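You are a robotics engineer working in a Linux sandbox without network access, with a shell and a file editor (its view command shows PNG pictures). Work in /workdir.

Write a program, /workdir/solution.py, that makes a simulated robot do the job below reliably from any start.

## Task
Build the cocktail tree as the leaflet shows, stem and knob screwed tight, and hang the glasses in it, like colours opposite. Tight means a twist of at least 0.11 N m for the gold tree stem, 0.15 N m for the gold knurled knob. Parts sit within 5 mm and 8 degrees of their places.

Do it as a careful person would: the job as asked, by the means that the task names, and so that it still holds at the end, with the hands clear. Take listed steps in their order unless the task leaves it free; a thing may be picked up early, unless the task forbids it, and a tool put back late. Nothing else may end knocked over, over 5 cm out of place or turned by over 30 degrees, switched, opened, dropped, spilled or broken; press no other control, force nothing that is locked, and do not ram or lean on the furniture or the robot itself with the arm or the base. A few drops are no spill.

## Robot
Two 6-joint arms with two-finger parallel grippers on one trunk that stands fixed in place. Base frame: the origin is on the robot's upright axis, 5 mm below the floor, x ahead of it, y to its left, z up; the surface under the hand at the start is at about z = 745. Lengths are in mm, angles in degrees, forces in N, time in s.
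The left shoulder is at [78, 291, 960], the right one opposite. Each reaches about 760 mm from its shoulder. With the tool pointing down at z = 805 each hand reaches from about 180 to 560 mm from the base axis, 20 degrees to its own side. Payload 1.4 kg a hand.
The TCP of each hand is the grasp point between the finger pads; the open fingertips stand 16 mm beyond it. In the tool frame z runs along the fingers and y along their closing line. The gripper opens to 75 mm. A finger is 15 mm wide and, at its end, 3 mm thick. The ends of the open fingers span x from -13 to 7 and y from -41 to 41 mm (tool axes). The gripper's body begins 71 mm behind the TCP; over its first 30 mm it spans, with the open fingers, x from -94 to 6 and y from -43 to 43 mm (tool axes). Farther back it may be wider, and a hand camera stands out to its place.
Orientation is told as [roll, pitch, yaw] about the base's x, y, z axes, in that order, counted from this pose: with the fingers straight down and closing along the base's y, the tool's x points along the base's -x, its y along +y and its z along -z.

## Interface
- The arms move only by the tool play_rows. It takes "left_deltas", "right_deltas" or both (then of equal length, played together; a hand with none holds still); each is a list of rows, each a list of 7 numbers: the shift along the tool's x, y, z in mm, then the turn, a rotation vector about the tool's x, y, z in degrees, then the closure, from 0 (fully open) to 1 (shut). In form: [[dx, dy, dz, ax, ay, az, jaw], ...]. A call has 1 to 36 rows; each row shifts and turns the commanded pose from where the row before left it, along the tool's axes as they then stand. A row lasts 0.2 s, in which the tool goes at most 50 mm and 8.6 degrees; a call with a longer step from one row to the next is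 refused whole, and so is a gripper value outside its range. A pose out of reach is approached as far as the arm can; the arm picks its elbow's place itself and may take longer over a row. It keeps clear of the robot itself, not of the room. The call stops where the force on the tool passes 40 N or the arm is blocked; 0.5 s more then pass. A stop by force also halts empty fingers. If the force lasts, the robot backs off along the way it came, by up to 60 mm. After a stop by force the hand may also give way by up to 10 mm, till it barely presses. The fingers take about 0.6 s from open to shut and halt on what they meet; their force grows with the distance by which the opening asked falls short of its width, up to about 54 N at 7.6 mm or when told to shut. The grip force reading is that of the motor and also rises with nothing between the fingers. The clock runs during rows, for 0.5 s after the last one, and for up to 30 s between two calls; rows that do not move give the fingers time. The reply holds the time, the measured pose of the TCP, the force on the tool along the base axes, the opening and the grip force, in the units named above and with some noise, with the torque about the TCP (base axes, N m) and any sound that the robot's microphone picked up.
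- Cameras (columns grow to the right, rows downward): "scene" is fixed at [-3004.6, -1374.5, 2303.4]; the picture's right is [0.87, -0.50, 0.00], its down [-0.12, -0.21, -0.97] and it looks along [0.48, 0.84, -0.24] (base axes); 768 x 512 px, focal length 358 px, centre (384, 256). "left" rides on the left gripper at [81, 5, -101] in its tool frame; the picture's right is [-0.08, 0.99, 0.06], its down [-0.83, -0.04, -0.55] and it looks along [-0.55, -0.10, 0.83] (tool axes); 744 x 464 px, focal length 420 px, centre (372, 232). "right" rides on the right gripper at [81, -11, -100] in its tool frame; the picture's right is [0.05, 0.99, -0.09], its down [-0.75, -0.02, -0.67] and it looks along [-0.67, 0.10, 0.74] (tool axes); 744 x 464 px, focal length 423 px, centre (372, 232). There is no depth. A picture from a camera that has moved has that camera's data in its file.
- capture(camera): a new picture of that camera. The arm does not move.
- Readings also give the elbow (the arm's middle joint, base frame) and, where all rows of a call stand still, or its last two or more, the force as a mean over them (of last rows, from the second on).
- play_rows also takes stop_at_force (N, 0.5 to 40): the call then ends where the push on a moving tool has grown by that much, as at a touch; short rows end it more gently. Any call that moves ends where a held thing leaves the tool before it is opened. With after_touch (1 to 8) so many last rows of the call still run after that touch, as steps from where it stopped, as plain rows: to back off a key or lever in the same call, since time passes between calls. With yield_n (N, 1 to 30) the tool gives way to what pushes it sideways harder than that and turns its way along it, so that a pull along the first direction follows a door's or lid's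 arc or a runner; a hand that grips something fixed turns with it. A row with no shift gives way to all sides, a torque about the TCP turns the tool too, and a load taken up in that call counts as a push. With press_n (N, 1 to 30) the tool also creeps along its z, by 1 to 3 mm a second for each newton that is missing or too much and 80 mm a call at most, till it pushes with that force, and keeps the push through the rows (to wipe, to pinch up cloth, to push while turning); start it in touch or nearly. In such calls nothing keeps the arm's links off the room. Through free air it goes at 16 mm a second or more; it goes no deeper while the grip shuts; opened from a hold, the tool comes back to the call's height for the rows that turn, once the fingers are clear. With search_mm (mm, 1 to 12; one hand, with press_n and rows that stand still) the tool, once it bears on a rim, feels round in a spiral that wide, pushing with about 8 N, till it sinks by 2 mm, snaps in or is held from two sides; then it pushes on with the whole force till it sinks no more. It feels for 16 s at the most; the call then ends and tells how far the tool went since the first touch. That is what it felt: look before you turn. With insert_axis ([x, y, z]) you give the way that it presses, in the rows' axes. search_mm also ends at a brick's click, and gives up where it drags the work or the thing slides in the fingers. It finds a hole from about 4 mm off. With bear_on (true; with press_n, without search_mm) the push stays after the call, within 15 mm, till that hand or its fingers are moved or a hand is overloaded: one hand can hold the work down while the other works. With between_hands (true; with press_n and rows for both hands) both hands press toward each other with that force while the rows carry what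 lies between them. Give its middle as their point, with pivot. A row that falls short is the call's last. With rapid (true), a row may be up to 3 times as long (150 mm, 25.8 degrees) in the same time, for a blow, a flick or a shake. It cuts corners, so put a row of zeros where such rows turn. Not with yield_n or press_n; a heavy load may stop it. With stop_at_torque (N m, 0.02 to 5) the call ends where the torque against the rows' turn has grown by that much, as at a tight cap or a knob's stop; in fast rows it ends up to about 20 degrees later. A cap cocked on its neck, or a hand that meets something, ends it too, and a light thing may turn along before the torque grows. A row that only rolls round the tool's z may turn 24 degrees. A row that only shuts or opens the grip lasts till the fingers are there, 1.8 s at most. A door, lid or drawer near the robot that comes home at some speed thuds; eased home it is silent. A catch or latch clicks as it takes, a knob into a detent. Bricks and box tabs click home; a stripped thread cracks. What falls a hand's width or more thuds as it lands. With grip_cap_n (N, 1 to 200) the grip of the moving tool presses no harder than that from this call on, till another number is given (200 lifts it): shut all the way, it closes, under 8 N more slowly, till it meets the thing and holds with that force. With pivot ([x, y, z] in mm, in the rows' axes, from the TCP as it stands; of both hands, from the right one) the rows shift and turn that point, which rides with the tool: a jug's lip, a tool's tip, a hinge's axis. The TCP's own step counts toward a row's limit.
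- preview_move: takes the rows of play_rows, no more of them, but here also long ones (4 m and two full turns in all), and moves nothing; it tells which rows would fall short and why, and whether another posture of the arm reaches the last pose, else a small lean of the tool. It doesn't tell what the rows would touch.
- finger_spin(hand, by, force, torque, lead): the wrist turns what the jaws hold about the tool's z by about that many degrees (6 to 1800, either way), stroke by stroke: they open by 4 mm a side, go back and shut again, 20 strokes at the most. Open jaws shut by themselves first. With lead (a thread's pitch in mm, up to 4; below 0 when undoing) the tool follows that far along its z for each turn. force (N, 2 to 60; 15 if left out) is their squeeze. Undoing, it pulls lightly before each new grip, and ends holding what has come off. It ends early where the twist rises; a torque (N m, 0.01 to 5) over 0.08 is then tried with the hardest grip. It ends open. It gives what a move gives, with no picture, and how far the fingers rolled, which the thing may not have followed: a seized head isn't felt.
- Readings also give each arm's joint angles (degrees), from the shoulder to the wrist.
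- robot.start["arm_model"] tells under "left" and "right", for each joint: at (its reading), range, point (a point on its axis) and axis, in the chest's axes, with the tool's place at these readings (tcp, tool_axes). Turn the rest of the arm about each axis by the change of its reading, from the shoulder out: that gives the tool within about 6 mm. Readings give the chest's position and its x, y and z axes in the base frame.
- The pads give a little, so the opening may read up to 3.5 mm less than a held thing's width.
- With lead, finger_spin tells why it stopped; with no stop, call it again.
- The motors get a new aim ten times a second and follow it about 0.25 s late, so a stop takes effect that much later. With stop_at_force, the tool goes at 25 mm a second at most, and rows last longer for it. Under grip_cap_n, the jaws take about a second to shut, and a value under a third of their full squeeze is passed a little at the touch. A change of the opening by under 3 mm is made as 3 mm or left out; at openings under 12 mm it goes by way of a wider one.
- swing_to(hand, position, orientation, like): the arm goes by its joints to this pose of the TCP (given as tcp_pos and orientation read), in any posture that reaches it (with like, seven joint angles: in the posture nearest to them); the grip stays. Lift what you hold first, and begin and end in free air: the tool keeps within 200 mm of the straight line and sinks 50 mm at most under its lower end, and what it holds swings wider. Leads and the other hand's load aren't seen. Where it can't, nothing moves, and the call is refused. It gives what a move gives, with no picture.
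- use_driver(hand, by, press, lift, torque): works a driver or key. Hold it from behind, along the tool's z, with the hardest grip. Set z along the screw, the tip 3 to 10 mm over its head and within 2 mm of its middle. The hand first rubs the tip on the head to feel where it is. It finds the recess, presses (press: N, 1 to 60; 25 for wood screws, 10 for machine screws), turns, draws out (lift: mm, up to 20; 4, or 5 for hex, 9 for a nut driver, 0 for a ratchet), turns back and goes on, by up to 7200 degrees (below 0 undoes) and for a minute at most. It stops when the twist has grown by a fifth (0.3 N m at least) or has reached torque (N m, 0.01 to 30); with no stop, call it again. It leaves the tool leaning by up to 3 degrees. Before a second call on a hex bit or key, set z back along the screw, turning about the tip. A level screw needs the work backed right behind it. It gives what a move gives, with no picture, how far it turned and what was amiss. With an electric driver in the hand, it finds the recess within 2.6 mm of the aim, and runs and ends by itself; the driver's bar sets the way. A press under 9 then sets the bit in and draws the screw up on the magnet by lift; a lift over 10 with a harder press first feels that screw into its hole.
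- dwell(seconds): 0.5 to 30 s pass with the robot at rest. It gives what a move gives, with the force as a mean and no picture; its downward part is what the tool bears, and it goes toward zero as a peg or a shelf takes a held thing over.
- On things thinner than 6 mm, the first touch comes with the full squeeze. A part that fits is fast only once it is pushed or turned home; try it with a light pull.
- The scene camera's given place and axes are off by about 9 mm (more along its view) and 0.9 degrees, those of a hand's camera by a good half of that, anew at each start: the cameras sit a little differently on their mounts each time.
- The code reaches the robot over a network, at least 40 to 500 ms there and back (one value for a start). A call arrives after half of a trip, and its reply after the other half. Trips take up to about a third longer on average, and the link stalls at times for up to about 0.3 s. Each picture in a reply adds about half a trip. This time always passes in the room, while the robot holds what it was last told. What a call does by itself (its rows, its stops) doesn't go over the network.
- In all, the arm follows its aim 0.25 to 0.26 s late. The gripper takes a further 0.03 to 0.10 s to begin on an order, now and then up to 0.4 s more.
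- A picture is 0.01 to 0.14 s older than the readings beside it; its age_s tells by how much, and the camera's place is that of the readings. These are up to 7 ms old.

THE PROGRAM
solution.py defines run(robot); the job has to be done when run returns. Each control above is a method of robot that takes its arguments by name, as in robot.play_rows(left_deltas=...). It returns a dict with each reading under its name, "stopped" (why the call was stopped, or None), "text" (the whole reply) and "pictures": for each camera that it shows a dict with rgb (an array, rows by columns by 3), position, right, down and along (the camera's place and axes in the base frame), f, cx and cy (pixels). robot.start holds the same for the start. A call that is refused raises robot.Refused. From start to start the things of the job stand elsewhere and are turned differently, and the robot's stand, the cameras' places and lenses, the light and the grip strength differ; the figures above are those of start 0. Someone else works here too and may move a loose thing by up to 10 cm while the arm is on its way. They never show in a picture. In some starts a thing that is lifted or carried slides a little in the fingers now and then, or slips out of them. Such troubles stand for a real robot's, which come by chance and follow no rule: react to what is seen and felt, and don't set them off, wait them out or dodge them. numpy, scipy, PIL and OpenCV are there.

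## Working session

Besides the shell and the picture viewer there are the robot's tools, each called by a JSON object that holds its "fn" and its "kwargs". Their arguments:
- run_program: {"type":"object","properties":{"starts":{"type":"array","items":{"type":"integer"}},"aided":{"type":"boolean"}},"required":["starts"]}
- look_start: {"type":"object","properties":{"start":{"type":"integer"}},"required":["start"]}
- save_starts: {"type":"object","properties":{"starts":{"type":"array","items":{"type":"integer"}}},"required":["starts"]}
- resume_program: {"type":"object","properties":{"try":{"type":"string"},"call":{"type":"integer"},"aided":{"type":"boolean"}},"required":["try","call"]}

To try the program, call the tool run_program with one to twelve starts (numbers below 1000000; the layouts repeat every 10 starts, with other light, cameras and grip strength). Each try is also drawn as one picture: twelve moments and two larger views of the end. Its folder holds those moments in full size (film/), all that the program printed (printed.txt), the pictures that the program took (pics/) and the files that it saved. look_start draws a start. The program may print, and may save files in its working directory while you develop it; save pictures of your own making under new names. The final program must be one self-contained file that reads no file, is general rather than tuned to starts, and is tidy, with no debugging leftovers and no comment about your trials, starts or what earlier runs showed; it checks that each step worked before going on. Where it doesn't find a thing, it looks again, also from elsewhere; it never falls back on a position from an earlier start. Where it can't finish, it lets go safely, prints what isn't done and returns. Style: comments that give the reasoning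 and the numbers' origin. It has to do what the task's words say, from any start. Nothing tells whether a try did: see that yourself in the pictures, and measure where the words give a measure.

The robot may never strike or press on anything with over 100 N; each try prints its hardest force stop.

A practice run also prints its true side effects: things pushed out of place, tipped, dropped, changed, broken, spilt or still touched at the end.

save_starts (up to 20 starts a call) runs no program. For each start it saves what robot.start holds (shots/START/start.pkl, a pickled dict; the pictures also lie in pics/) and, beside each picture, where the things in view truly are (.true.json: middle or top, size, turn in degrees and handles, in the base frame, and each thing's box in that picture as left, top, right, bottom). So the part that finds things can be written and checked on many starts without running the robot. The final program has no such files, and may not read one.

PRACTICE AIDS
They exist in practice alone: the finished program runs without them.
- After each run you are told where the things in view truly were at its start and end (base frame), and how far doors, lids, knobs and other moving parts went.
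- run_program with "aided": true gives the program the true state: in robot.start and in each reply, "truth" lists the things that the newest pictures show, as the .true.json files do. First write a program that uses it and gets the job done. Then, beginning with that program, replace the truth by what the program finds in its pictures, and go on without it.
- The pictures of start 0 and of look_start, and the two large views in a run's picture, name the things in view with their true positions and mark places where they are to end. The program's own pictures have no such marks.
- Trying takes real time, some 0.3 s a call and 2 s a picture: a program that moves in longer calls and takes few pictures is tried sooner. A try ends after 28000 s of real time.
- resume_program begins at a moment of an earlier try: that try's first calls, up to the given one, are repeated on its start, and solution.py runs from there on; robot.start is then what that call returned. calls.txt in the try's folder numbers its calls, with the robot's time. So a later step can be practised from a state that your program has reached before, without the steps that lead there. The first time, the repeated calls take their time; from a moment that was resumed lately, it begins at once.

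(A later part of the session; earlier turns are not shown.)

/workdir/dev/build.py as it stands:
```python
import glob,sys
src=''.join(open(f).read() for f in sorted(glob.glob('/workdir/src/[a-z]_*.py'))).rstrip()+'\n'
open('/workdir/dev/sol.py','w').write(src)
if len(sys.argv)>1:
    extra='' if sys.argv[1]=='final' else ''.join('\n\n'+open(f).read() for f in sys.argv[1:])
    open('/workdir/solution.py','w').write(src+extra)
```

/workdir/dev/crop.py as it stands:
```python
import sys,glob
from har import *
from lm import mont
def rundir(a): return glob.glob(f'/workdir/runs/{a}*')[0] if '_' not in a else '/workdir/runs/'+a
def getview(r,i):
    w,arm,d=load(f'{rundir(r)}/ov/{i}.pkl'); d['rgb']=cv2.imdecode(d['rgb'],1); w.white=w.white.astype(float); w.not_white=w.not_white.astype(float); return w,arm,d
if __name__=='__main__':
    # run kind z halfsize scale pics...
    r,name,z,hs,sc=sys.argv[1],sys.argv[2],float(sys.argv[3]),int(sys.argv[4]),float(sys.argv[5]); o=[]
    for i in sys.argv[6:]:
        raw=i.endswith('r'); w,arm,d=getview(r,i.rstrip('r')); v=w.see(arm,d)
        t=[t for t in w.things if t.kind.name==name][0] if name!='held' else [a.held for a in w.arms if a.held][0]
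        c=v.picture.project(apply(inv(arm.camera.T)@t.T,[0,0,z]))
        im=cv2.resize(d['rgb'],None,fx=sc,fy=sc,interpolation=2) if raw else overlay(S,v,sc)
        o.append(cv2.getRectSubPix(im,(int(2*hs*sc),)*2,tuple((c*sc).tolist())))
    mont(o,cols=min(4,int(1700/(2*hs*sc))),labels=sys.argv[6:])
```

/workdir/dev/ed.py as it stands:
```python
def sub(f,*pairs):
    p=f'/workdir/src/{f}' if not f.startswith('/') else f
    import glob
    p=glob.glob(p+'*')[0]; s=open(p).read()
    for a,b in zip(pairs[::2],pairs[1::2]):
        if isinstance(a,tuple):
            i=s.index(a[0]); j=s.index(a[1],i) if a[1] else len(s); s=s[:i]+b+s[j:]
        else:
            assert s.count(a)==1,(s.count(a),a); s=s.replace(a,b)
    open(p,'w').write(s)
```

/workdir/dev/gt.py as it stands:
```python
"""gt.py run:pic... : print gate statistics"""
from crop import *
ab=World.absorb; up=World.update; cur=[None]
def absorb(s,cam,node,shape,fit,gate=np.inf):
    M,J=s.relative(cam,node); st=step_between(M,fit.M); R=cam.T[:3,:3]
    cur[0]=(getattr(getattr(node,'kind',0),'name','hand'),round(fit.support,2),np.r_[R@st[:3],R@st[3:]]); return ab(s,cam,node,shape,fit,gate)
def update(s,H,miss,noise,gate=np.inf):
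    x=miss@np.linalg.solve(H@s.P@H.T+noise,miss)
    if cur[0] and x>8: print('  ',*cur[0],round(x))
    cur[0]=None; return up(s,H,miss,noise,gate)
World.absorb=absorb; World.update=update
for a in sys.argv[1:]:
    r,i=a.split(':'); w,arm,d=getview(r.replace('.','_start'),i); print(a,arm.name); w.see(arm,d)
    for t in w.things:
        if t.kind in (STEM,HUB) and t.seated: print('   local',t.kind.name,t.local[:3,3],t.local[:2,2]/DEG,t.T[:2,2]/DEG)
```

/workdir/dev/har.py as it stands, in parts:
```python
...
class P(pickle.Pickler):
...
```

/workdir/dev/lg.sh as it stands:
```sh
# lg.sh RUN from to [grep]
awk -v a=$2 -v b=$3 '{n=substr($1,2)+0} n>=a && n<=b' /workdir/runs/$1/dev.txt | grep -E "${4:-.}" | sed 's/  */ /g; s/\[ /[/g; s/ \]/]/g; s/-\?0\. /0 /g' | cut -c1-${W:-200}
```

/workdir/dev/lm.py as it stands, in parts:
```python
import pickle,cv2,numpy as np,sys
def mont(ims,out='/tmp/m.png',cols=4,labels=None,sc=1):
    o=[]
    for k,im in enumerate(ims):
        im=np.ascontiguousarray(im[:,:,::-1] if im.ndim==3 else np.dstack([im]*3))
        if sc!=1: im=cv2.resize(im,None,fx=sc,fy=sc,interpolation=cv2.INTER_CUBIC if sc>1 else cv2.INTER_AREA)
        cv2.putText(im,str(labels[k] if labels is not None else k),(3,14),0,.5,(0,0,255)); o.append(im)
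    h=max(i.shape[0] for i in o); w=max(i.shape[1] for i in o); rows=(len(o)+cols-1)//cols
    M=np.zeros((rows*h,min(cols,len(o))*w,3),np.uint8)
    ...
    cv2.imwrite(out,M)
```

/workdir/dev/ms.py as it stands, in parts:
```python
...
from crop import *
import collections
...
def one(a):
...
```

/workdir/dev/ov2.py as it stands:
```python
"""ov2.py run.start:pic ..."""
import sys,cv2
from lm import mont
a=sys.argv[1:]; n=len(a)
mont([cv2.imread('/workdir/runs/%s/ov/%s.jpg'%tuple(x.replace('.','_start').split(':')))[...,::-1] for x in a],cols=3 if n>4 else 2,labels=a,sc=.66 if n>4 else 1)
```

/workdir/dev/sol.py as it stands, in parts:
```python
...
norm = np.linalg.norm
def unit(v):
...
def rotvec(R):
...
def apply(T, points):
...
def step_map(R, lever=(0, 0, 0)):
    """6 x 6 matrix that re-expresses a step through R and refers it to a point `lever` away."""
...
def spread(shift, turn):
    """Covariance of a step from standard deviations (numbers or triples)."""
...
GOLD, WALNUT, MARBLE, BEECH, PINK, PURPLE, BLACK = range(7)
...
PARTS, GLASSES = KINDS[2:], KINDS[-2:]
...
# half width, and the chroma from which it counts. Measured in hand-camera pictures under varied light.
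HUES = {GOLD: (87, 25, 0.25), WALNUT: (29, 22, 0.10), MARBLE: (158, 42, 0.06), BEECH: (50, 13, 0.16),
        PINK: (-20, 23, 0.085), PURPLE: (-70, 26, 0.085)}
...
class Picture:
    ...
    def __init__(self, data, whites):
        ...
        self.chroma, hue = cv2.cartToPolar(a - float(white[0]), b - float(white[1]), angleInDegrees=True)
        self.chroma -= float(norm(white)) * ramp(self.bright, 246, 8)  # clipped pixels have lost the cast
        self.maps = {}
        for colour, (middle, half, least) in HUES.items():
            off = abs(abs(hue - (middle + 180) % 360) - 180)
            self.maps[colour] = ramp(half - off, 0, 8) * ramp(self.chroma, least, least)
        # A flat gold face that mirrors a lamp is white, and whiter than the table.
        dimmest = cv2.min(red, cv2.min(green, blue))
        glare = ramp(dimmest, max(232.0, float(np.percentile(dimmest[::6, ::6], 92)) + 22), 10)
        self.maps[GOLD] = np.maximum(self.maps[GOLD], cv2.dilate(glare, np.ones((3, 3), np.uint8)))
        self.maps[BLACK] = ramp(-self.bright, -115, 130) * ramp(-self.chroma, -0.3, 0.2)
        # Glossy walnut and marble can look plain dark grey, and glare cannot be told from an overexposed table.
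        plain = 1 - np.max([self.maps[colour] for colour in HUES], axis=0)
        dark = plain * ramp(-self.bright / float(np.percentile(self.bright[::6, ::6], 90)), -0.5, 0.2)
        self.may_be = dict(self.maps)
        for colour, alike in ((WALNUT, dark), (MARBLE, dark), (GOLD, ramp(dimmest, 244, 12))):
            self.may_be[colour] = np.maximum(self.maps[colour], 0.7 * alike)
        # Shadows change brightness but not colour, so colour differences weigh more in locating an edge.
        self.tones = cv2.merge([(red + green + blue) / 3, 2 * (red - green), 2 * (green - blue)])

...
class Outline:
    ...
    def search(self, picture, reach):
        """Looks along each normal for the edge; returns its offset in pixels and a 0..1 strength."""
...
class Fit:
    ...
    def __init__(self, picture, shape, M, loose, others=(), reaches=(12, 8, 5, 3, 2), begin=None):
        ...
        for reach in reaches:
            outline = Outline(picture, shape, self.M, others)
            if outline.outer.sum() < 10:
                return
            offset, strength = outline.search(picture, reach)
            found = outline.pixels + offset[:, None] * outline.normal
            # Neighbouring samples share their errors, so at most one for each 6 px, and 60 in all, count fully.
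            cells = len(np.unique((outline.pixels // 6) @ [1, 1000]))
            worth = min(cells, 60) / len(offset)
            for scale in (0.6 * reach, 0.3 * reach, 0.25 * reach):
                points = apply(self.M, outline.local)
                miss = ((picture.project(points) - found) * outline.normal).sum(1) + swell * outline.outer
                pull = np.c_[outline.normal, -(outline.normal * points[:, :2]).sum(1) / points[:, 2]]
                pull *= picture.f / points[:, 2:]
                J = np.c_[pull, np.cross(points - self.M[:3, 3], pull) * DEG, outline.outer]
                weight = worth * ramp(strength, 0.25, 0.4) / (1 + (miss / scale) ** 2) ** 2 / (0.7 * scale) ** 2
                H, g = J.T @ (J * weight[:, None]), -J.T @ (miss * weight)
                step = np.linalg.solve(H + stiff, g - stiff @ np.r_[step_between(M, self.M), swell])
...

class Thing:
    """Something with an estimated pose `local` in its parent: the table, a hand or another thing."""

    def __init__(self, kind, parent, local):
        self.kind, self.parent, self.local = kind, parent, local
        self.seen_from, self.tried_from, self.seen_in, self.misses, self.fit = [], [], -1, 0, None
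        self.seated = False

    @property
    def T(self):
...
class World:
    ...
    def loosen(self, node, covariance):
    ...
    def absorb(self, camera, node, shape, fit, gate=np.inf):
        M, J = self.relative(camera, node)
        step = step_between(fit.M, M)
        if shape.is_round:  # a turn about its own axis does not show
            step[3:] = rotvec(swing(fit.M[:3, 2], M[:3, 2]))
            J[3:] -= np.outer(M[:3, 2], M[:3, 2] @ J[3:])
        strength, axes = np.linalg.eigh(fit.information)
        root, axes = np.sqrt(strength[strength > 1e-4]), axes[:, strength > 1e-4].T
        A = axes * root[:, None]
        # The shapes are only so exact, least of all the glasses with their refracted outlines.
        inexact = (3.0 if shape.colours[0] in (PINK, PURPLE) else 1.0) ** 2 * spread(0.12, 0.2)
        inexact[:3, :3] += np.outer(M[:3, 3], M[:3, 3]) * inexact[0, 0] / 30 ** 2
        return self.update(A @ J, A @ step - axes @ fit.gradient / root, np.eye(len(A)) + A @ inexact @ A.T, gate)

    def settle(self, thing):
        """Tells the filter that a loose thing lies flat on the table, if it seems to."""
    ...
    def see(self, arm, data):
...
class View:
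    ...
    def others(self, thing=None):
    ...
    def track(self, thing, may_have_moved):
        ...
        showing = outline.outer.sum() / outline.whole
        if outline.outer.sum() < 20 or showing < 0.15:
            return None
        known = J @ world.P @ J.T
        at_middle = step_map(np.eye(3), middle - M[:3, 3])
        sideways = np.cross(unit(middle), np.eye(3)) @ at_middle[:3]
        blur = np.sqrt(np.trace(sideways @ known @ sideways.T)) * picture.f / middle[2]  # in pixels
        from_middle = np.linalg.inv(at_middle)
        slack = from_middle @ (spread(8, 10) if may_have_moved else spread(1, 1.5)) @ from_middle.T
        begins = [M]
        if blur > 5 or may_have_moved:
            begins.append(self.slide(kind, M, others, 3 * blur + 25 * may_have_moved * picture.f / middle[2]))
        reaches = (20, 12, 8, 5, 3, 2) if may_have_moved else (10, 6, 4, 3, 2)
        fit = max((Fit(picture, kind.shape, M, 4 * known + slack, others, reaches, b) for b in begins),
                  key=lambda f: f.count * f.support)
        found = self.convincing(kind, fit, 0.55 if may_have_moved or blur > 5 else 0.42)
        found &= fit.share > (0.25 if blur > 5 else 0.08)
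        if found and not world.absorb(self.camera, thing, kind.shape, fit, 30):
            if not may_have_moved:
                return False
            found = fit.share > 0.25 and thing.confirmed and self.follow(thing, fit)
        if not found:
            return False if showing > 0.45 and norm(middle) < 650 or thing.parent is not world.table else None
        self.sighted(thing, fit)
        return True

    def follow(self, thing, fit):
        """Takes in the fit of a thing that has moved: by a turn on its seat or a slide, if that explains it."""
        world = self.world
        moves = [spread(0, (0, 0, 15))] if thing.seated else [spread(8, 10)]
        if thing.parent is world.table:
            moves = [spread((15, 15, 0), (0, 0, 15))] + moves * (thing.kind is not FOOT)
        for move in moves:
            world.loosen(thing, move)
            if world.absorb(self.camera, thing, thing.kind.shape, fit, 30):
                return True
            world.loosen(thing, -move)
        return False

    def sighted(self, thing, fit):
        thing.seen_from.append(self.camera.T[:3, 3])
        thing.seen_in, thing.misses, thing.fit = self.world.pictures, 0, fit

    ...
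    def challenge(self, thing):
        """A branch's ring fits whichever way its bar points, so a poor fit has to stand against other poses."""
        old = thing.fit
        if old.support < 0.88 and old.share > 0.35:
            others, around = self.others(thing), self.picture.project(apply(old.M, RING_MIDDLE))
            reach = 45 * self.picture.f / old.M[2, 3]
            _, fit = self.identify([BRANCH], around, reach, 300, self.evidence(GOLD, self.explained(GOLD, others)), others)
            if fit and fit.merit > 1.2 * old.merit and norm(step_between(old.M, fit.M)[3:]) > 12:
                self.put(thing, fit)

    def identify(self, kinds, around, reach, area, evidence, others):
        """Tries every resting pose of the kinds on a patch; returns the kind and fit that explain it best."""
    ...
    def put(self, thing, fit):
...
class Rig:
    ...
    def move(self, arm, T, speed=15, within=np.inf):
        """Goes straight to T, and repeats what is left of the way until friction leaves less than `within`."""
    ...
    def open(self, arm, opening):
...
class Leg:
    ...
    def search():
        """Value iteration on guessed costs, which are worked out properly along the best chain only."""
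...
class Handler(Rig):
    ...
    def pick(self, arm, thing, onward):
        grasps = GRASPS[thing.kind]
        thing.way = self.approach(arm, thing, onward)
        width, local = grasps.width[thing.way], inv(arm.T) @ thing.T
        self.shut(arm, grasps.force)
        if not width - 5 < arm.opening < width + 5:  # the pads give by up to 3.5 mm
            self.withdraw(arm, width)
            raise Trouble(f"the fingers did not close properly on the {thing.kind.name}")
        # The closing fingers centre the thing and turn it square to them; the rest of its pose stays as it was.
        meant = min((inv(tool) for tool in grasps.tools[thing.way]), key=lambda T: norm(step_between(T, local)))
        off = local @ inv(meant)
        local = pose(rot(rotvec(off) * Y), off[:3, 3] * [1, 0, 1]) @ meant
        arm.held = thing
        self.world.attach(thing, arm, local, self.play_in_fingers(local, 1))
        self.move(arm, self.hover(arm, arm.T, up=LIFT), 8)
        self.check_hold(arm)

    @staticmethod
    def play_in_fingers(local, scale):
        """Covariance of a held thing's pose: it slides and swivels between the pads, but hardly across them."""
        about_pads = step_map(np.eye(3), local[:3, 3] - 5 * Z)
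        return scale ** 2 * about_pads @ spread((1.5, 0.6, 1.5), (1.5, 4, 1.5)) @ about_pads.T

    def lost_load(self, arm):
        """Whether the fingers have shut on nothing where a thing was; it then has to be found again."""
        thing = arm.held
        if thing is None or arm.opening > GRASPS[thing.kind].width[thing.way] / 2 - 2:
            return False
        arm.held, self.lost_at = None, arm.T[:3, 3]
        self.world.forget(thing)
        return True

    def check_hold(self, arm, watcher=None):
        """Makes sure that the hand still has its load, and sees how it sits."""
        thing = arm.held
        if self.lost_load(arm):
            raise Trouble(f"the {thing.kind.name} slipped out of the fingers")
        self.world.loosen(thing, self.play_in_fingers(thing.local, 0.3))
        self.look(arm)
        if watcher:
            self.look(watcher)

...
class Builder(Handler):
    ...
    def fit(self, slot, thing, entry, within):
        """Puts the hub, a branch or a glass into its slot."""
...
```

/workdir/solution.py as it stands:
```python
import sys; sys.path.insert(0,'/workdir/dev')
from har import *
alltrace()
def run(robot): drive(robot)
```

View /tmp/m.png

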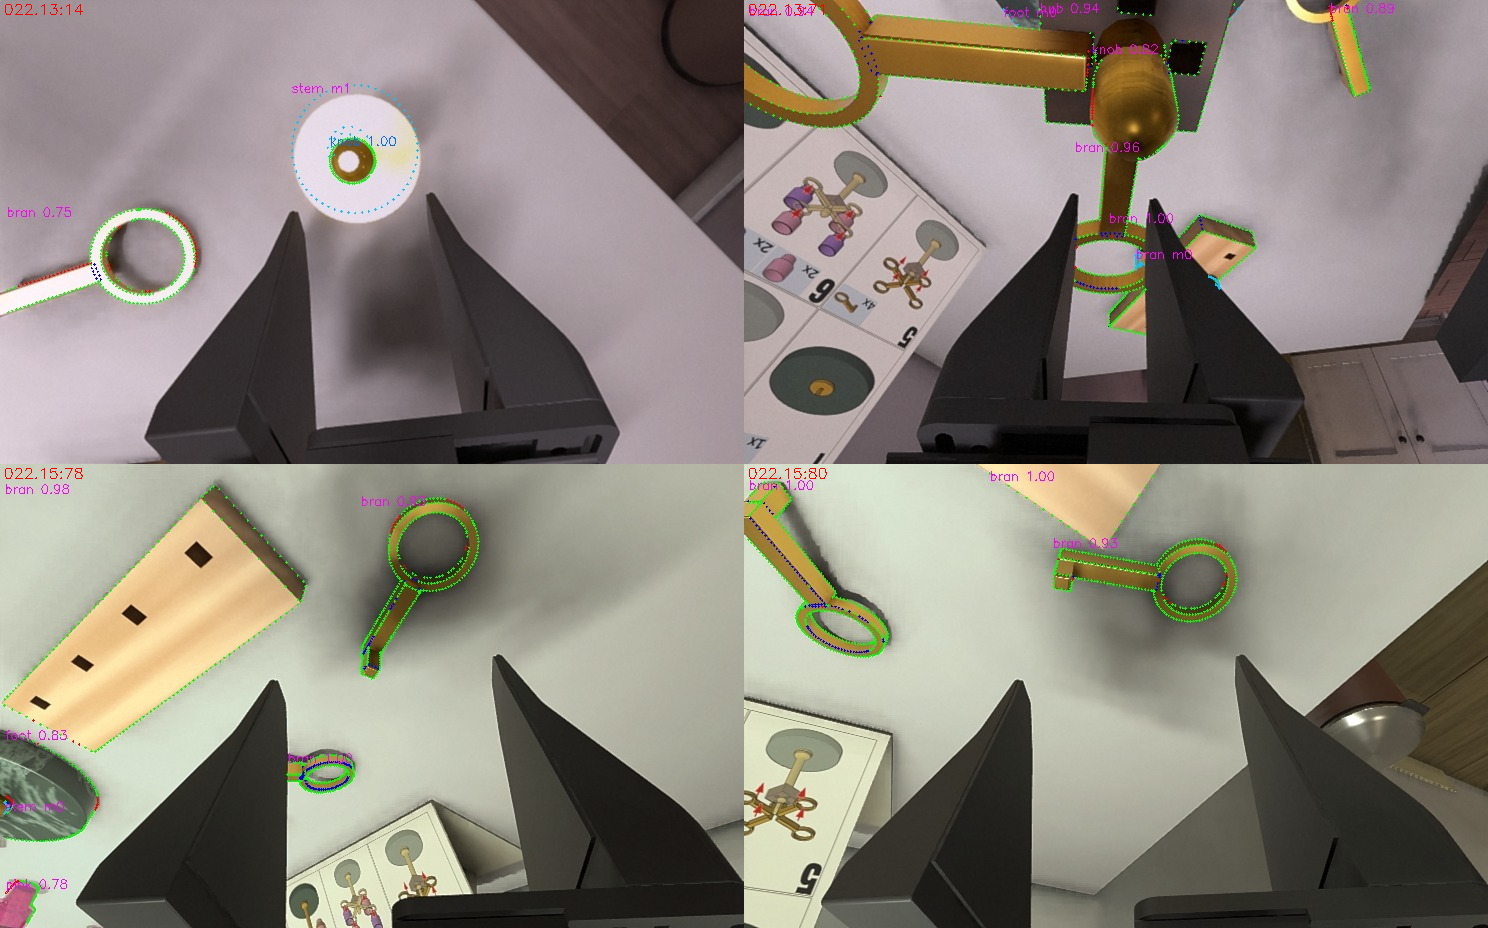

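```bash
cd /workdir/dev; export OPENBLAS_NUM_THREADS=1; python3 ms.py 2 022 > /tmp/ms_before.txt; cat /tmp/ms_before.txt; cat > e1.py <<'E'
from ed import sub
sub('d_vision','WALNUT: (29, 22, 0.10)','WALNUT: (31, 24, 0.10)',
 'max(232.0, float(np.percentile(dimmest[::6, ::6], 92)) + 22)','max(212.0, float(np.percentile(dimmest[::6, ::6], 92)) + 22)',
 "plain = 1 - np.max([self.maps[colour] for colour in HUES], axis=0)","plain = 1 - np.max([self.maps[colour] for colour in HUES if colour != BEECH], axis=0)")
sub('f_world','''class Thing:
''','''def about_pads(local, shift, turn):
    """Covariance of a held thing's pose from how far it may slide and swivel at the pads, in the tool's axes."""
    lever = step_map(np.eye(3), local[:3, 3] - 5 * Z)
    return lever @ spread(shift, turn) @ lever.T


class Thing:
''',
'''        slack = from_middle @ (spread(8, 10) if may_have_moved else spread(1, 1.5)) @ from_middle.T
''','''        slack = from_middle @ spread(1, 1.5) @ from_middle.T
        moves = self.moves(thing) if may_have_moved else []
        slack += sum(J[:, thing.slots] @ move @ J[:, thing.slots].T for move, _ in moves)
''',
'''            found = fit.share > 0.25 and thing.confirmed and self.follow(thing, fit)
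''','''            found = thing.confirmed and any(fit.share > share and self.follow(thing, fit, move) for move, share in moves)
''',
('    def follow(self','    def sighted'),'''    def moves(self, thing):
        """The ways in which a thing can have moved: (covariance, share of its outline that has to bear it out)."""
        if thing.parent in self.world.arms:  # the holder's camera is much the nearer witness
            trusted = thing.parent is self.arm or thing.seen_in < self.world.pictures - 1
            return [(about_pads(thing.local, (8, 0, 8), (0, 15, 0)), 0.2)] * trusted
        if thing.parent is self.world.table:
            return [(spread((15, 15, 0), (0, 0, 15)), 0.25)] + [(spread(8, 10), 0.65)] * (thing.kind in PARTS)
        return [(spread(0, (0, 0, 15)) if thing.seated else spread(8, 10), 0.25)]

    def follow(self, thing, fit, move):
        """Takes in the fit if that move explains it."""
        world = self.world
        world.loosen(thing, move)
        if not world.absorb(self.camera, thing, thing.kind.shape, fit, 30):
            world.loosen(thing, -move)
            return False
        if thing.parent is world.table and move[2, 2]:
            world.settle(thing)
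        return True

''')
sub('i_handling',"self.play_in_fingers(local, 1))","about_pads(local, (1.5, 0.6, 1.5), (1.5, 4, 1.5)))",
 ('    @staticmethod\n    def play_in_fingers','    def lost_load'),'',
 "self.play_in_fingers(thing.local, 0.3))","about_pads(thing.local, (0.5, 0.15, 0.5), (0.3, 1.2, 0.3)))")
E
python3 e1.py; python3 build.py; python3 ms.py 2 022; grep -n "rest\[" ../runs/022_start15/dev.txt | cut -c1-200 | head -5; grep "PIC" ../runs/022_start13/dev.txt | grep -E "bran\[" | grep -v HELD | sed 's/  */ /g' | cut -c1-220 | head
```

```text
foot seen 72 | miss 1 022.9:13 | jump 3 022.13:13 022.7:23 022.9:15
branch rest seen 143 | jump 2 022.6:67 022.6:73 | new 2 022.6:5 022.7:11
purple glass seen 171 | miss 1 022.9:137 | jump 2 022.9:83 022.9:83
stem seen 100 | miss 4 022.13:15 022.13:17 022.9:41 022.9:163 | jump 1 022.15:19 | new 1 022.6:3
branch seen 486 | miss 8 022.13:9 022.6:55 022.9:9 022.9:29 | jump 34 022.13:67 022.6:59 022.9:63 022.9:77 022.9:95 | new 9 022.15:3 022.5:7 022.5:9 022.7:3 022.9:27
knob seen 136 | miss 6 022.13:67 022.15:67 022.9:113 | jump 6 022.13:29 022.15:59 022.6:45 | new 1 022.13:17
pink glass seen 163 | jump 1 022.9:169 | new 1 022.5:7
hub seen 148 | miss 15 022.15:69 022.7:81 022.9:55 022.9:107 | jump 9 022.7:23 022.7:61 022.7:67 022.7:73 022.7:79
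cpu 0.28
foot seen 72 | miss 1 022.9:13 | jump 3 022.13:13 022.7:23 022.9:15
branch rest seen 143 | jump 1 022.6:73 | new 2 022.6:5 022.7:11
purple glass seen 171 | miss 1 022.9:137 | jump 2 022.9:83 022.9:83
stem seen 102 | miss 2 022.9:41 022.9:163 | jump 1 022.15:19 | new 1 022.6:3
branch seen 488 | miss 26 022.6:55 022.9:63 022.9:77 022.9:91 022.9:103 | jump 13 022.13:67 022.5:13 022.6:53 022.7:29 022.9:81 | new 9 022.15:3 022.5:7 022.5:9 022.7:3 022.9:27
knob seen 137 | miss 5 022.13:67 022.15:67 022.9:113 | jump 6 022.13:29 022.15:59 022.6:45
pink glass seen 163 | jump 1 022.9:169 | new 1 022.5:7
hub seen 154 | miss 13 022.15:69 022.7:55 022.7:61 022.7:83 022.9:113 | jump 5 022.7:67 022.7:73 022.7:79 | new 1 022.7:87
cpu 0.3
1:[0 0] PIC 1 l 1.4s 3 NEW rest[423.7 232.2 753.8]; NEW bran[287.9 158.  747.1]; NEW bran[424.5 409.5 747.2]
6:[3 8] PIC 3 l 0.9s 5 rest[-12.6  -1.5   0.1  -0.1   0.   -1.9] s0.90/0.89; bran[-13.3   3.1  -0.    0.    0.1  -1.9] s0.97/0.91; bran[-6.8  0.4 -0.  -0.   0.  -1.9] unseen; foot[11.6 -6.4  0.1  0.1 
509:[462 703] PIC 72 l 0.3s 4 rest[-3.1 -0.2 -5.8  2.9 12.5  0.7] s0.73/0.38; HELD bran[-1.5 -0.2 -0.5 -0.2  0.3 -0.2] s0.89/0.29; hub m2
534:[482 732] PIC 78 l 0.3s 5 rest[  1.8   3.6   7.8  -3.2 -11.9  -0.2] s0.98/0.97; hub m2
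[0 0] PIC 1 l 3.7s 9 NEW foot[497. -67.7 754. ]; NEW rest[484. 238.1 745.7]; NEW purp[ 527.3 -387.6 770.6]; NEW stem[ 378.6 -168.7 752.2]; NEW bran[327.7 317.8 739. ]; NEW bran[292.5 -60.9 739.1]; NEW bran[296.9 89.1 739
[0 0] PIC 2 r 0.6s 11 foot[ 8.5 0.4 0. -0.1 0. -0. ] s0.88/0.77; purp[13. -0.2 -0.1 -0. -0. 0. ] s0.80/0.44; stem[10.6 -0.8 0.1 -0. 0. 0.7] s0.94/0.94; bran[ 3.5 -2.5 -0. -0. -0. 0.8] unseen; bran[ 7.5 -2.4 -0. 0. 0. 0.8
[6 16] PIC 4 r 0.9s 11 rest[ 5.8 0.3 0.1 0. 0. -0.6] unseen; bran[ 6.4 2.3 -0.1 0. 0. -0.6] s0.93/0.68; bran[ 3.3 2.4 -0. 0. 0. -0.6] s0.81/0.81; bran[ 4.8 2.6 0. 0.1 0. -0.6] s0.93/0.83; bran[ 5.1 0.1 -0.1 0.1 0. -0.6] 
[493 740] PIC 71 r 0.3s 6 bran[ -5.2 7.9 -12.4 5.6 1.6 -1.1] s0.89/0.46
```

```bash
cd /workdir/dev; export OPENBLAS_NUM_THREADS=1; grep "PIC" ../runs/022_start13/dev.txt | grep -E "[0-9;] bran\[" | sed 's/  */ /g' | cut -c1-220 | tail -6; ls ../runs/022_start13; python3 mc.py knob 60 2 022.13:67 022.15:67 022.9:113 022.15:69:hub 022.9:113:hub 022.9:41:stem 022.13:29 022.15:59 022.6:73:"branch r" 2>&1 | cut -c1-150
```

```text
[0 0] PIC 2 r 0.6s 11 foot[ 8.5 0.4 0. -0.1 0. -0. ] s0.88/0.77; purp[13. -0.2 -0.1 -0. -0. 0. ] s0.80/0.44; stem[10.6 -0.8 0.1 -0. 0. 0.7] s0.94/0.94; bran[ 3.5 -2.5 -0. -0. -0. 0.8] unseen; bran[ 7.5 -2.4 -0. 0. 0. 0.8
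[6 16] PIC 4 r 0.9s 11 rest[ 5.8 0.3 0.1 0. 0. -0.6] unseen; bran[ 6.4 2.3 -0.1 0. 0. -0.6] s0.93/0.68; bran[ 3.3 2.4 -0. 0. 0. -0.6] s0.81/0.81; bran[ 4.8 2.6 0. 0.1 0. -0.6] s0.93/0.83; bran[ 5.1 0.1 -0.1 0.1 0. -0.6] 
[473 721] PIC 67 r 0.7s 6 bran[ 24.9 -129.2 2.8 -136.1 17.9 -95. ] s0.95/0.49; HELD bran[ 0.3 -0.2 -0. 0.1 0.1 -0.5] s0.93/0.24; knob m1
[493 740] PIC 71 r 0.3s 6 bran[ -5.2 7.9 -12.4 5.6 1.6 -1.1] s0.89/0.46
calls.txt
ck
dev.txt
film
film.png
ov
pics
printed.txt
solution.py
022.13:67 sup 0.75 share 0.47 n 51 fill 0.87 [-0.   0.9 -1.4 -2.6  0.6  0.7] rgb [[108.0, 76.0, 32.0], [116.0, 82.0, 34.0], [122.0, 87.0, 40.0]] white
022.15:67 sup 0.57 share 0.42 n 51 fill 0.29 [-0.   1.  -2.  -0.2 -0.3 -0.6] rgb [[76.0, 58.0, 27.0], [125.0, 96.0, 49.0], [150.0, 115.0, 60.0]] white
022.9:113 sup 0.89 share 0.29 n 34 fill 0.83 [-1.2 -0.4 -1.8  0.7 -0.3 -0.4] rgb [[112.0, 87.0, 44.0], [140.0, 104.0, 50.0], [143.0, 116.0, 74.0]] whi
022.15:69:hub sup 1.00 share 0.42 n 58 fill 1.00 [ 0.1  0.4 -0.5  2.2  0.7 -0.4] rgb [[53.0, 41.0, 29.0], [58.0, 45.0, 32.0], [65.0, 50.0, 35.0]] whit
022.9:113:hub sup 0.96 share 0.20 n 25 fill 0.94 [-1.1 -1.3 -0.5 -0.   0.   0. ] rgb [[60.0, 48.0, 42.0], [64.0, 52.0, 46.0], [76.0, 60.0, 49.0]] whit
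022.9:41:stem sup 0.80 share 0.27 n 48 fill 0.85 [-0.9  0.7  2.6 -0.1 -0.2 -0.3] rgb [[65.0, 56.0, 32.0], [118.0, 98.0, 62.0], [133.0, 108.0, 68.0]] w
022.13:29 sup 0.98 share 0.71 n 90 fill 1.00 [-0.  -0.   0.1  0.1 -0.   0. ] rgb [[108.0, 72.0, 16.0], [119.0, 80.0, 20.0], [124.0, 86.0, 24.0]] white
022.15:59 sup 0.78 share 0.60 n 62 fill 0.66 [ 0.   0.8 -1.2 -1.  -0.2 -0.1] rgb [[84.0, 58.0, 26.0], [137.0, 96.0, 55.0], [155.0, 110.0, 62.0]] white
Traceback (most recent call last):
  File "/workdir/dev/mc.py", line 7, in <module>
    v=w.see(arm,d); t=max(ts,key=lambda t:t.misses-m0[t]); pic=v.picture
                      ~~~^^^^^^^^^^^^^^^^^^^^^^^^^^^^^^^^
ValueError: max() iterable argument is empty
```

```bash
cd /workdir/dev; export OPENBLAS_NUM_THREADS=1; python3 ov2.py 022.13:67 022.15:69 022.15:59 022.6:73;  python3 gt.py 022.15:59 022.15:67 022.15:69 022.9:113 022.6:73 022.13:67; W=170 bash lg.sh 022_start15 400 470 "PIC|##"
```

```text
022.15:59 right
   foot 0.81 [ 1.3 -1.   0.8 -0.6 -1.1  0. ] 10
   branch rest 0.97 [ 2.6 -0.1 -0.8  0.4  0.  -0.4] 23
   knob 0.77 [-0.7  0.5  7.9  7.2  5.4  0. ] 21
   local hub [  0.3  -0.1 121.1] [-0.2  0.1] [-0.2 -0. ]
   local stem [ 0.   0.  28.3] [ 0.1 -0.1] [-0.  -0.1]
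022.15:67 left
   local hub [  0.4  -0.  121. ] [-0.3  0. ] [-0.3 -0.1]
   local stem [ 0.   0.  28.4] [ 0.1 -0.1] [-0.  -0.1]
022.15:69 left
   hub 0.98 [-1.6  0.   1.2  0.3  2.   0.7] 61
   knob 0.57 [-2.3  0.4  1.7 -0.5  0.3 -0. ] 17
   hub 1.0 [-0.3  0.2  0.6  0.4  1.8  1. ] 54
   hub 1.0 [-0.3  0.2  0.6  0.4  1.8  1. ] 53
   local hub [  0.4  -0.  121. ] [-0.3  0. ] [-0.3 -0.1]
   local stem [ 0.   0.  28.4] [ 0.1 -0.1] [-0.  -0.1]
022.9:113 left
   branch rest 1.0 [ 0.6 -1.  -0.8  0.3  0.2 -0.1] 12
   hub 0.96 [-1.1 -1.6 -0.5 -0.1  0.1 -0.2] 51
   branch 0.97 [ 0.4 -0.6 -0.   0.1  0.6  0. ] 12
   knob 0.87 [-1.5 -1.7  0.7 -0.7  0.3 -0. ] 35
   purple glass 0.82 [-0.5 -1.4 -0.7  0.1 -0.2 -0. ] 10
   hub 0.96 [-0.8 -1.3 -0.8 -0.2  0.1 -0.1] 40
   knob 0.87 [-1.4 -1.6  0.5 -0.7  0.6  0. ] 31
   knob 0.87 [-1.4 -1.6  0.5 -0.7  0.6  0. ] 31
   local stem [ 0.1  0.  28.3] [-0.1 -0.1] [-0.  -0.1]
   local hub [ -0.1   0.1 121.5] [ 0.2 -0.1] [ 0.1 -0.1]
022.6:73 right
   branch rest 0.99 [-3.9  1.1  4.2  0.1  0.7  0.2] 29
   hub 0.97 [ 1.9  0.  -0.9  0.3 -0.6 -0.6] 33
   branch 0.82 [ 2.6 -0.6 -0.2  0.2 -0.2  1.2] 29
   branch 0.9 [ 1.3 -0.2 -3.4  1.2 -0.6  0.6] 31
   branch 0.88 [ 2.1 -0.3 -1.7 -0.3 -0.3 -0.1] 28
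   hub 0.98 [ 0.6  0.7 -0.6  0.5 -0.6 -0.5] 8
   branch 0.89 [ 1.  -0.1 -3.   1.2 -0.6  0.6] 28
   local hub [  0.2   0.  121.4] [-0.1 -0.1] [-0.1 -0.1]
   local stem [-0.1 -0.1 28.2] [0. 0.] [ 0. -0.]
022.13:67 right
   branch 0.96 [ 0.7  0.  -1.7 -0.2 -0.3  0.3] 10
   branch 0.83 [-0.   0.6 -1.5 -0.6 -1.9 -0.2] 15
   knob 0.79 [-0.3 -0.8  1.4  1.9  0.5 -0. ] 40
   knob 0.79 [-0.1 -0.6  1.4  2.3  0.1  0. ] 37
   knob 0.79 [-0.1 -0.6  1.4  2.3  0.1  0. ] 37
   local stem [-0.1 -0.  28.2] [-0.  -0.1] [ 0.1 -0.2]
   local hub [ -0.    0.  121.1] [-0.2  0.2] [-0.1 -0. ]
[416 640] PIC 59 r 0.2s 6 knob[-1. 0.7 6.1 6.1 5.1 0.] s0.78/0.60
[419 646] PIC 60 r 0.2s 6 knob[0.4 -0.7 -2.4 -1.5 -3.4 -0.2] s0.72/0.63
[421 649] PIC 61 r 0.7s 7 knob[1.6 0.9 -2.2 -3.8 -2.8 -0.1] s0.91/0.73
[424 656] PIC 62 l 0.2s 3 
[430 663] PIC 63 l 0.2s 3 HELD bran[0.4 -0.6 1.5 -0.7 -0.5 -0.2] s0.71/0.40
[433 671] PIC 64 r 0.7s 7 
[434 671] PIC 65 l 0.7s 7 HELD bran[-0.6 0 -0.6 -0.2 0.6 -0.2] s0.66/0.31
[435 671] PIC 66 r 0.3s 7 
[440 677] PIC 67 l 0.3s 5 HELD bran[-0.4 0.2 -0.5 0.3 0.5 0.] s0.67/0.24; knob m1
[441 677] PIC 68 r 0.3s 7 
[446 684] ## press ('branch', 3) [0.1 0.4 24.3 0.8 -0.] -> [0.9 -0.2 -0.4 0.6 0.] True
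[450 687] PIC 69 l 0.3s 6 bran[-0.9 -1. 0.5 3.5 0.3 1.7] s0.85/0.35; hub m1
[451 687] PIC 70 r 0.4s 6 hub m2
[454 695] PIC 71 l 0.2s 4 hub m2
[462 703] PIC 72 l 0.3s 4 rest[-3.1 -0.2 -5.8 2.9 12.5 0.7] s0.73/0.38; HELD bran[-1.5 -0.2 -0.5 -0.2 0.3 -0.2] s0.89/0.29; hub m2
[464 707] PIC 73 l 0.1s 1 HELD bran[-0.2 -0.1 1.2 0.1 -0.8 -0.1] s0.85/0.28; hub m2
[470 714] PIC 74 l 0.1s 1 hub m2
```

View /tmp/m.png

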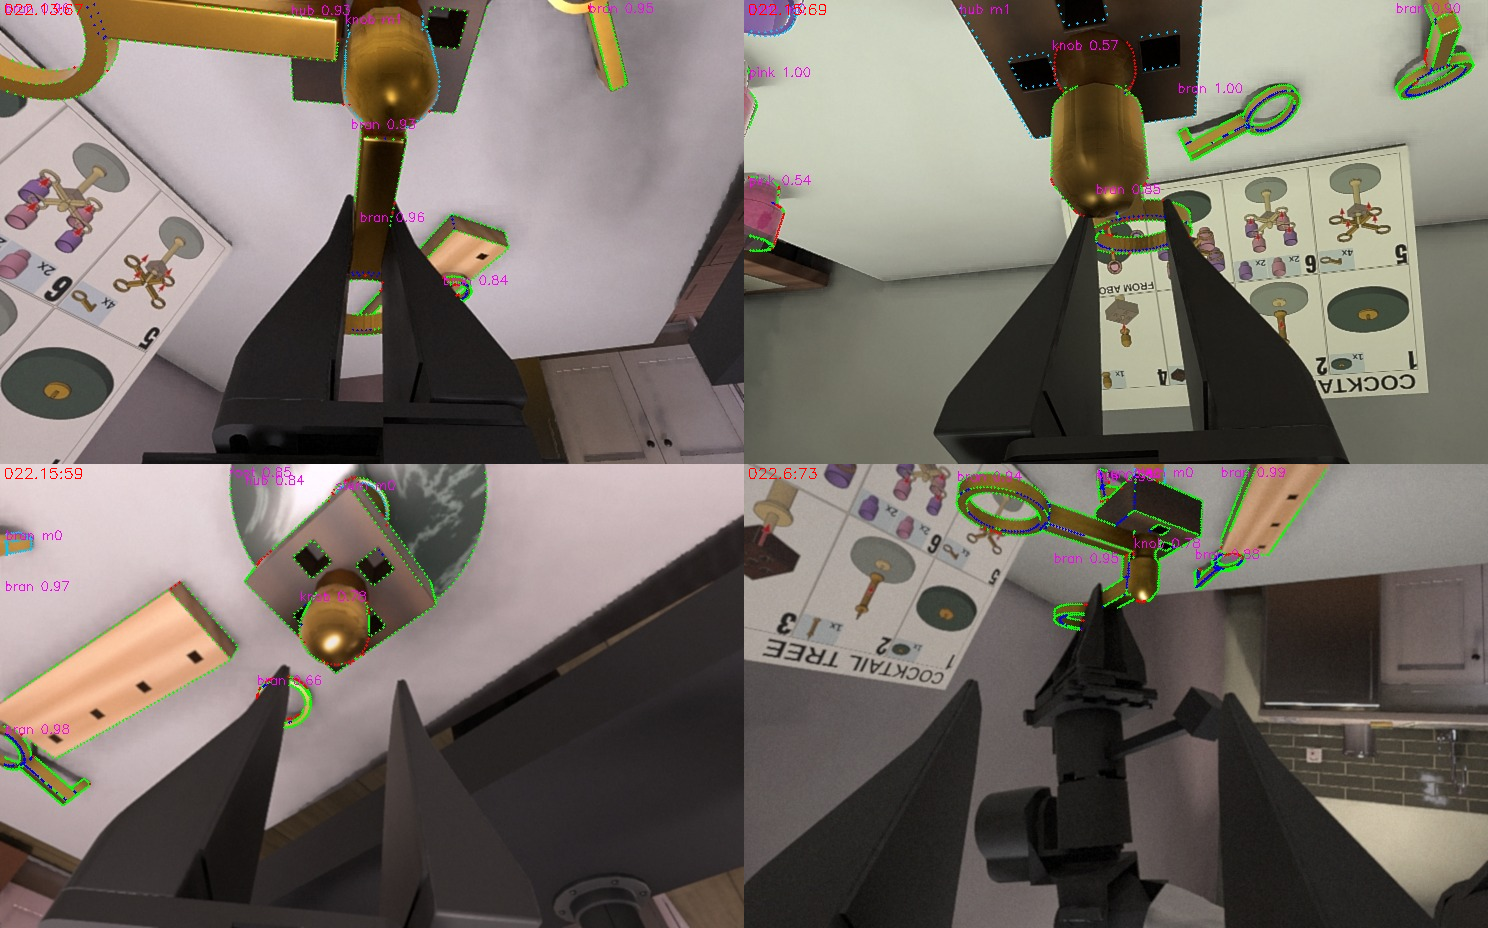

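```bash
cd /workdir/dev; export OPENBLAS_NUM_THREADS=1; cat > chi.py <<'E'
from crop import *
from multiprocessing import Pool
ab=World.absorb; up=World.update; cur=[None]; out=[]
def absorb(s,cam,node,shape,fit,gate=np.inf):
    cur[0]=(getattr(getattr(node,'kind',0),'name','hand').split()[-1]+('H' if getattr(node,'parent',0) in s.arms else ''),norm(fit.M[:3,3]),id(node)) if gate<100 else None; return ab(s,cam,node,shape,fit,gate)
def update(s,H,miss,noise,gate=np.inf):
    if cur[0] and cur[0][2] not in [o[2] for o in out]: out.append((*cur[0],miss@np.linalg.solve(H@s.P@H.T+noise,miss),len(out)))
    cur[0]=None; return up(s,H,miss,noise,gate)
World.absorb=absorb; World.update=update
def one(a):
    w,arm,d=getview(*a); out.clear(); w.see(arm,d); return list(out)
jobs=[(os.path.basename(r),i) for a in sys.argv[2:] for r in sorted(glob.glob(f'/workdir/runs/{a}*')) for i in range(3,len(glob.glob(r+'/ov/*.pkl'))+1,int(sys.argv[1]))]
R=sum(Pool(2).map(one,jobs),[])
for k in sorted({r[0] for r in R}):
    print(k.ljust(8),*[f'| {len(x):3d} {np.percentile(x,[50,90,98]).round()}'.ljust(24) if x else '|'.ljust(24) for lo,hi in ((0,180),(180,330),(330,999)) for x in [[r[3] for r in R if r[0]==k and lo<r[1]<hi]]])
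print('first',np.percentile([r[3] for r in R if r[4]==0],[50,90,98]))
E
python3 chi.py 2 022_start1 022_start6 019_start0 019_start44
cat > e1.py <<'E'
from ed import sub
sub('d_vision','''            worth = min(cells, 60) / len(offset)
''','''            # Close by, the shapes' own errors of about 0.2 mm outweigh the 0.35 px by which edges scatter.
            worth = min(cells, 60) / len(offset) / (1 + (0.2 / 0.35 * picture.f / norm(self.M[:3, 3])) ** 2)
''')
sub('f_world','''        if old.support < 0.88 and old.share > 0.35:''','''        if old.support < 0.88 and old.share > 0.6 * old.support:''',
'''                self.put(thing, fit)

    def identify''','''                if abs(apply(self.camera.T @ fit.M, BRANCH.skin)[:, 2].min() - self.world.height) < 12:
                    self.put(thing, fit)

    def identify''',
'''        # The shapes are only so exact, least of all the glasses with their refracted outlines.
        inexact = (3.0 if shape.colours[0] in (PINK, PURPLE) else 1.0) ** 2 * spread(0.12, 0.2)
''','''        # Outlines are only so exact, least of all those of the refracting glasses and of the knob that mirrors the hub.
        vague = shape.colours[0] in (PINK, PURPLE) or shape is KNOB.shape and node.seated
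        inexact = (3.0 if vague else 1.0) ** 2 * spread(0.12, 0.2)
''')
E
python3 e1.py; python3 build.py; python3 chi.py 2 022_start1 022_start6 019_start0 019_start44
```

```text
branch   |  40 [ 5. 22. 34.]      | 131 [ 5. 22. 39.]      | 306 [ 3. 13. 28.]     
branchH  |  40 [ 2.  8. 18.]      |   5 [28. 34. 35.]      |  13 [ 5. 18. 54.]     
foot     |   1 [9. 9. 9.]         |  39 [10. 31. 45.]      |  60 [ 5. 18. 33.]     
glass    |   4 [2. 3. 3.]         |  73 [ 3. 10. 15.]      | 235 [ 2.  8. 18.]     
glassH   |  15 [ 1.  5. 73.]      |   4 [3. 7. 8.]         |   8 [5. 7. 8.]        
hand     |  33 [1. 1. 1.]         |                        |                       
hub      |  13 [ 4. 14. 50.]      |  62 [ 6. 16. 33.]      |  71 [ 4.  9. 24.]     
hubH     |   4 [0. 2. 3.]         |                        |  10 [ 3. 11. 13.]     
knob     |  18 [10. 27. 39.]      |  45 [ 3. 13. 32.]      |  52 [ 2.  5. 14.]     
knobH    |  32 [2. 5. 8.]         |                        |  15 [ 3.  9. 25.]     
rest     |                        |  25 [ 4. 20. 44.]      | 112 [ 3. 13. 25.]     
stem     |   1 [3. 3. 3.]         |  36 [ 7. 15. 60.]      |  39 [ 3.  7. 26.]     
stemH    |   2 [0. 0. 0.]         |  17 [0. 1. 5.]         |   3 [1. 2. 2.]        
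first [ 2.2 11.3 35.1]
branch   |  39 [ 3. 14. 24.]      | 132 [ 4. 17. 38.]      | 306 [ 2. 11. 23.]     
branchH  |  39 [1. 3. 7.]         |   5 [22. 27. 27.]      |  13 [ 4. 15. 49.]     
foot     |   1 [5. 5. 5.]         |  39 [ 8. 24. 33.]      |  60 [ 4. 15. 29.]     
glass    |   4 [1. 2. 2.]         |  72 [ 2.  7. 11.]      | 236 [ 2.  6. 16.]     
glassH   |  15 [ 0.  4. 73.]      |   4 [2. 4. 4.]         |   8 [3. 6. 6.]        
hand     |  33 [0. 1. 1.]         |                        |                       
hub      |  13 [ 2.  8. 26.]      |  62 [ 4. 13. 17.]      |  71 [ 4.  8. 22.]     
hubH     |   4 [0. 2. 3.]         |                        |  10 [ 3. 10. 12.]     
knob     |  17 [2. 4. 6.]         |  45 [ 1.  5. 13.]      |  52 [ 1.  5. 13.]     
knobH    |  32 [1. 4. 6.]         |                        |  15 [ 3.  8. 22.]     
rest     |                        |  25 [ 3.  9. 29.]      | 112 [ 3. 12. 24.]     
stem     |   1 [2. 2. 2.]         |  36 [ 5. 15. 44.]      |  39 [ 3.  7. 24.]     
stemH    |   2 [0. 0. 0.]         |  17 [0. 1. 5.]         |   3 [1. 1. 1.]        
first [ 1.4  8.1 23.4]
```

```bash
cd /workdir/dev; export OPENBLAS_NUM_THREADS=1; cat > t.py <<'E'
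from crop import *
import re
# free fits of hub and held branch in the first watcher picture: their relative pose against the filter's, in the branch's frame
for r in sorted(glob.glob('/workdir/runs/022*')+glob.glob('/workdir/runs/019*')):
    L=open(r+'/dev.txt').read().split('\n'); r=os.path.basename(r); last=None
    for l in L:
        m=re.search(r'PIC (\d+)',l)
        if m: last=int(m[1])
        if "## press ('branch" in l and not ('022_start9' in r and "0)" in l):
            w,arm,d=getview(r,last); t=[a.held for a in w.arms if a.held][0]
            if t.parent is arm: print(r[2:],last,'no watcher',l.split()[-1]); continue
            v=w.see(arm,d); hub=[x for x in w.things if x.kind is HUB][0]; C=arm.camera.T
            fb,fh=[Fit(v.picture,x.kind.shape,inv(C)@x.T,spread(5,5),v.others(x),(4,3,2,2)) for x in (t,hub)]
            ray=t.T[:3,:3].T@unit(t.T[:3,3]-C[:3,3])
            sb=inv(t.T)@C@fb.M; sh=inv(t.T)@C@fh.M@inv(hub.T)@t.T
            tip=np.array([0,0,-20.]); e=(apply(sb,tip)-apply(sh,tip)); 
            print(r[2:],last,'ray',ray,int(norm(t.T[:3,3]-C[:3,3])),'depth b/h',round((apply(sb,tip)-tip)@ray,1),round((apply(sh,tip)-tip)@ray,1),'across',e-ray*(e@ray),'rot',rotvec(sb),f'{fb.support:.2f}',l.split()[-1])
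E
python3 t.py | sed 's/  */ /g'
```

```text
9_start0 109 ray [ 0.3 0.9 -0.4] 281 depth b/h 1.9 1.7 across [ 0.8 -0.2 0.2] rot [-1. -0.2 -1.3] 0.84 True
9_start0 120 ray [-0.5 0.8 -0.3] 305 depth b/h -1.9 1.2 across [-0.3 -0.3 -0.1] rot [-0.3 0.2 0.9] 0.97 True
9_start0 137 ray [ 0.2 -0.9 -0.3] 336 depth b/h 3.3 2.3 across [-0. -0.3 0.8] rot [-0. -0.2 1.7] 0.90 False
9_start0 139 ray [ 0.2 -0.9 -0.3] 341 depth b/h 1.2 2.8 across [ 0.1 -0.1 0.5] rot [0. 0. 0.8] 0.93 True
9_start0 148 ray [-0.4 -0.8 -0.3] 303 depth b/h 0.6 1.8 across [-0.2 0.2 -0.1] rot [-0.3 0.1 -1.4] 0.59 True
9_start44 66 ray [ 0.5 0.8 -0.4] 337 depth b/h 0.8 2.1 across [ 0.8 -0.4 0.1] rot [-0. -0.2 0.3] 0.86 True
9_start44 79 ray [-0.7 0.6 -0.3] 368 depth b/h 1.3 1.9 across [ 0.5 0.5 -0.2] rot [ 0.2 -0. -0. ] 0.98 True
9_start44 92 ray [ 0.2 -0.9 -0.3] 344 depth b/h 2.1 3.1 across [ 0.2 -0.2 0.6] rot [-0.1 -0. 0.5] 0.88 True
9_start44 101 ray [-0.7 -0.6 -0.3] 370 depth b/h 1.7 1.9 across [-0.1 -0.2 0.6] rot [-0.1 0.3 -0. ] 0.97 True
2_start13 61 ray [ 0.3 -0.9 -0.3] 338 depth b/h -1.4 1.0 across [ 0.3 0.2 -0.3] rot [ 0.3 0. -0.8] 0.84 True
2_start13 68 ray [-0.6 -0.7 -0.3] 365 depth b/h 0.0 2.2 across [ 0.3 -0.3 0.2] rot [ 0.1 -0. 0.4] 0.94 False
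2_start13 70 ray [-0.6 -0.7 -0.3] 365 depth b/h -0.5 2.3 across [-0. -0.1 0.2] rot [ 0.2 0. -0. ] 0.96 True
2_start15 68 ray [ 0.4 0.9 -0.3] 278 depth b/h 1.9 0.6 across [-0. -0. -0.1] rot [ 0.2 -0.2 -0.6] 0.98 True
2_start6 64 ray [-0.5 0.8 -0.3] 305 depth b/h -2.4 1.8 across [0.1 0.2 0.3] rot [-0.9 -0.1 -0.6] 0.95 True
2_start6 77 ray [ 0.8 0.5 -0.4] 327 depth b/h 1.5 2.1 across [ 0.7 -0.9 0.4] rot [-1.6 -0. -0.4] 0.91 True
2_start6 86 ray [ 0.4 -0.9 -0.3] 275 depth b/h 1.2 1.3 across [ 0. -0.1 0.4] rot [-0.3 0.2 0.1] 0.97 False
2_start6 88 ray [ 0.4 -0.9 -0.3] 276 depth b/h 1.6 1.2 across [ 0.1 -0.1 0.4] rot [-0.4 0.1 0.2] 0.96 False
2_start6 90 ray [ 0.4 -0.9 -0.3] 276 depth b/h 1.2 1.4 across [ 0. -0.2 0.4] rot [-0.4 0.2 0. ] 0.94 False
2_start6 92 ray [ 0.4 -0.9 -0.3] 277 depth b/h 1.5 1.1 across [ 0. -0.2 0.4] rot [-0.4 0.2 -0. ] 0.96 False
2_start6 94 ray [ 0.4 -0.9 -0.3] 277 depth b/h 1.2 1.2 across [-0. -0.2 0.5] rot [-0.4 0.2 0.1] 0.95 True
2_start6 104 ray [-0.8 -0.5 -0.3] 370 depth b/h 0.9 2.9 across [-1. 1. 0.7] rot [-0.1 0.6 -1.2] 0.95 False
2_start6 106 ray [-0.8 -0.6 -0.3] 369 depth b/h 0.8 2.6 across [-0.6 0.4 0.8] rot [-0.1 0.5 -0.5] 0.95 True
2_start9 127 ray [-0.8 0.5 -0.3] 367 depth b/h 1.0 1.1 across [-0.2 0. 0.4] rot [0.5 0.2 0.3] 0.96 True
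2_start9 136 ray [ 0.2 -0.9 -0.3] 339 depth b/h 2.5 1.3 across [-0.2 -0.3 0.6] rot [-0. 0. 1.2] 0.91 True
2_start9 149 ray [-0.5 -0.8 -0.3] 352 depth b/h 1.5 -0.8 across [-0. -0.1 0.3] rot [-0.2 0.2 0.5] 0.87 False
2_start9 151 ray [-0.5 -0.8 -0.3] 354 depth b/h 1.7 0.0 across [ 0.2 -0.2 0.3] rot [-0.1 0.2 0.1] 0.77 False
2_start9 153 ray [-0.5 -0.8 -0.3] 356 depth b/h 1.2 -0.1 across [-0.1 -0.1 0.3] rot [-0.1 0.3 0. ] 0.81 False
2_start9 155 ray [-0.5 -0.8 -0.3] 354 depth b/h 1.7 -0.4 across [ 0.1 -0.1 0.1] rot [-0.1 0.2 0. ] 0.87 False
2_start9 157 ray [-0.5 -0.8 -0.3] 355 depth b/h 1.5 -0.7 across [-0. -0. 0.1] rot [-0.1 0.3 -0.1] 0.81 True
```

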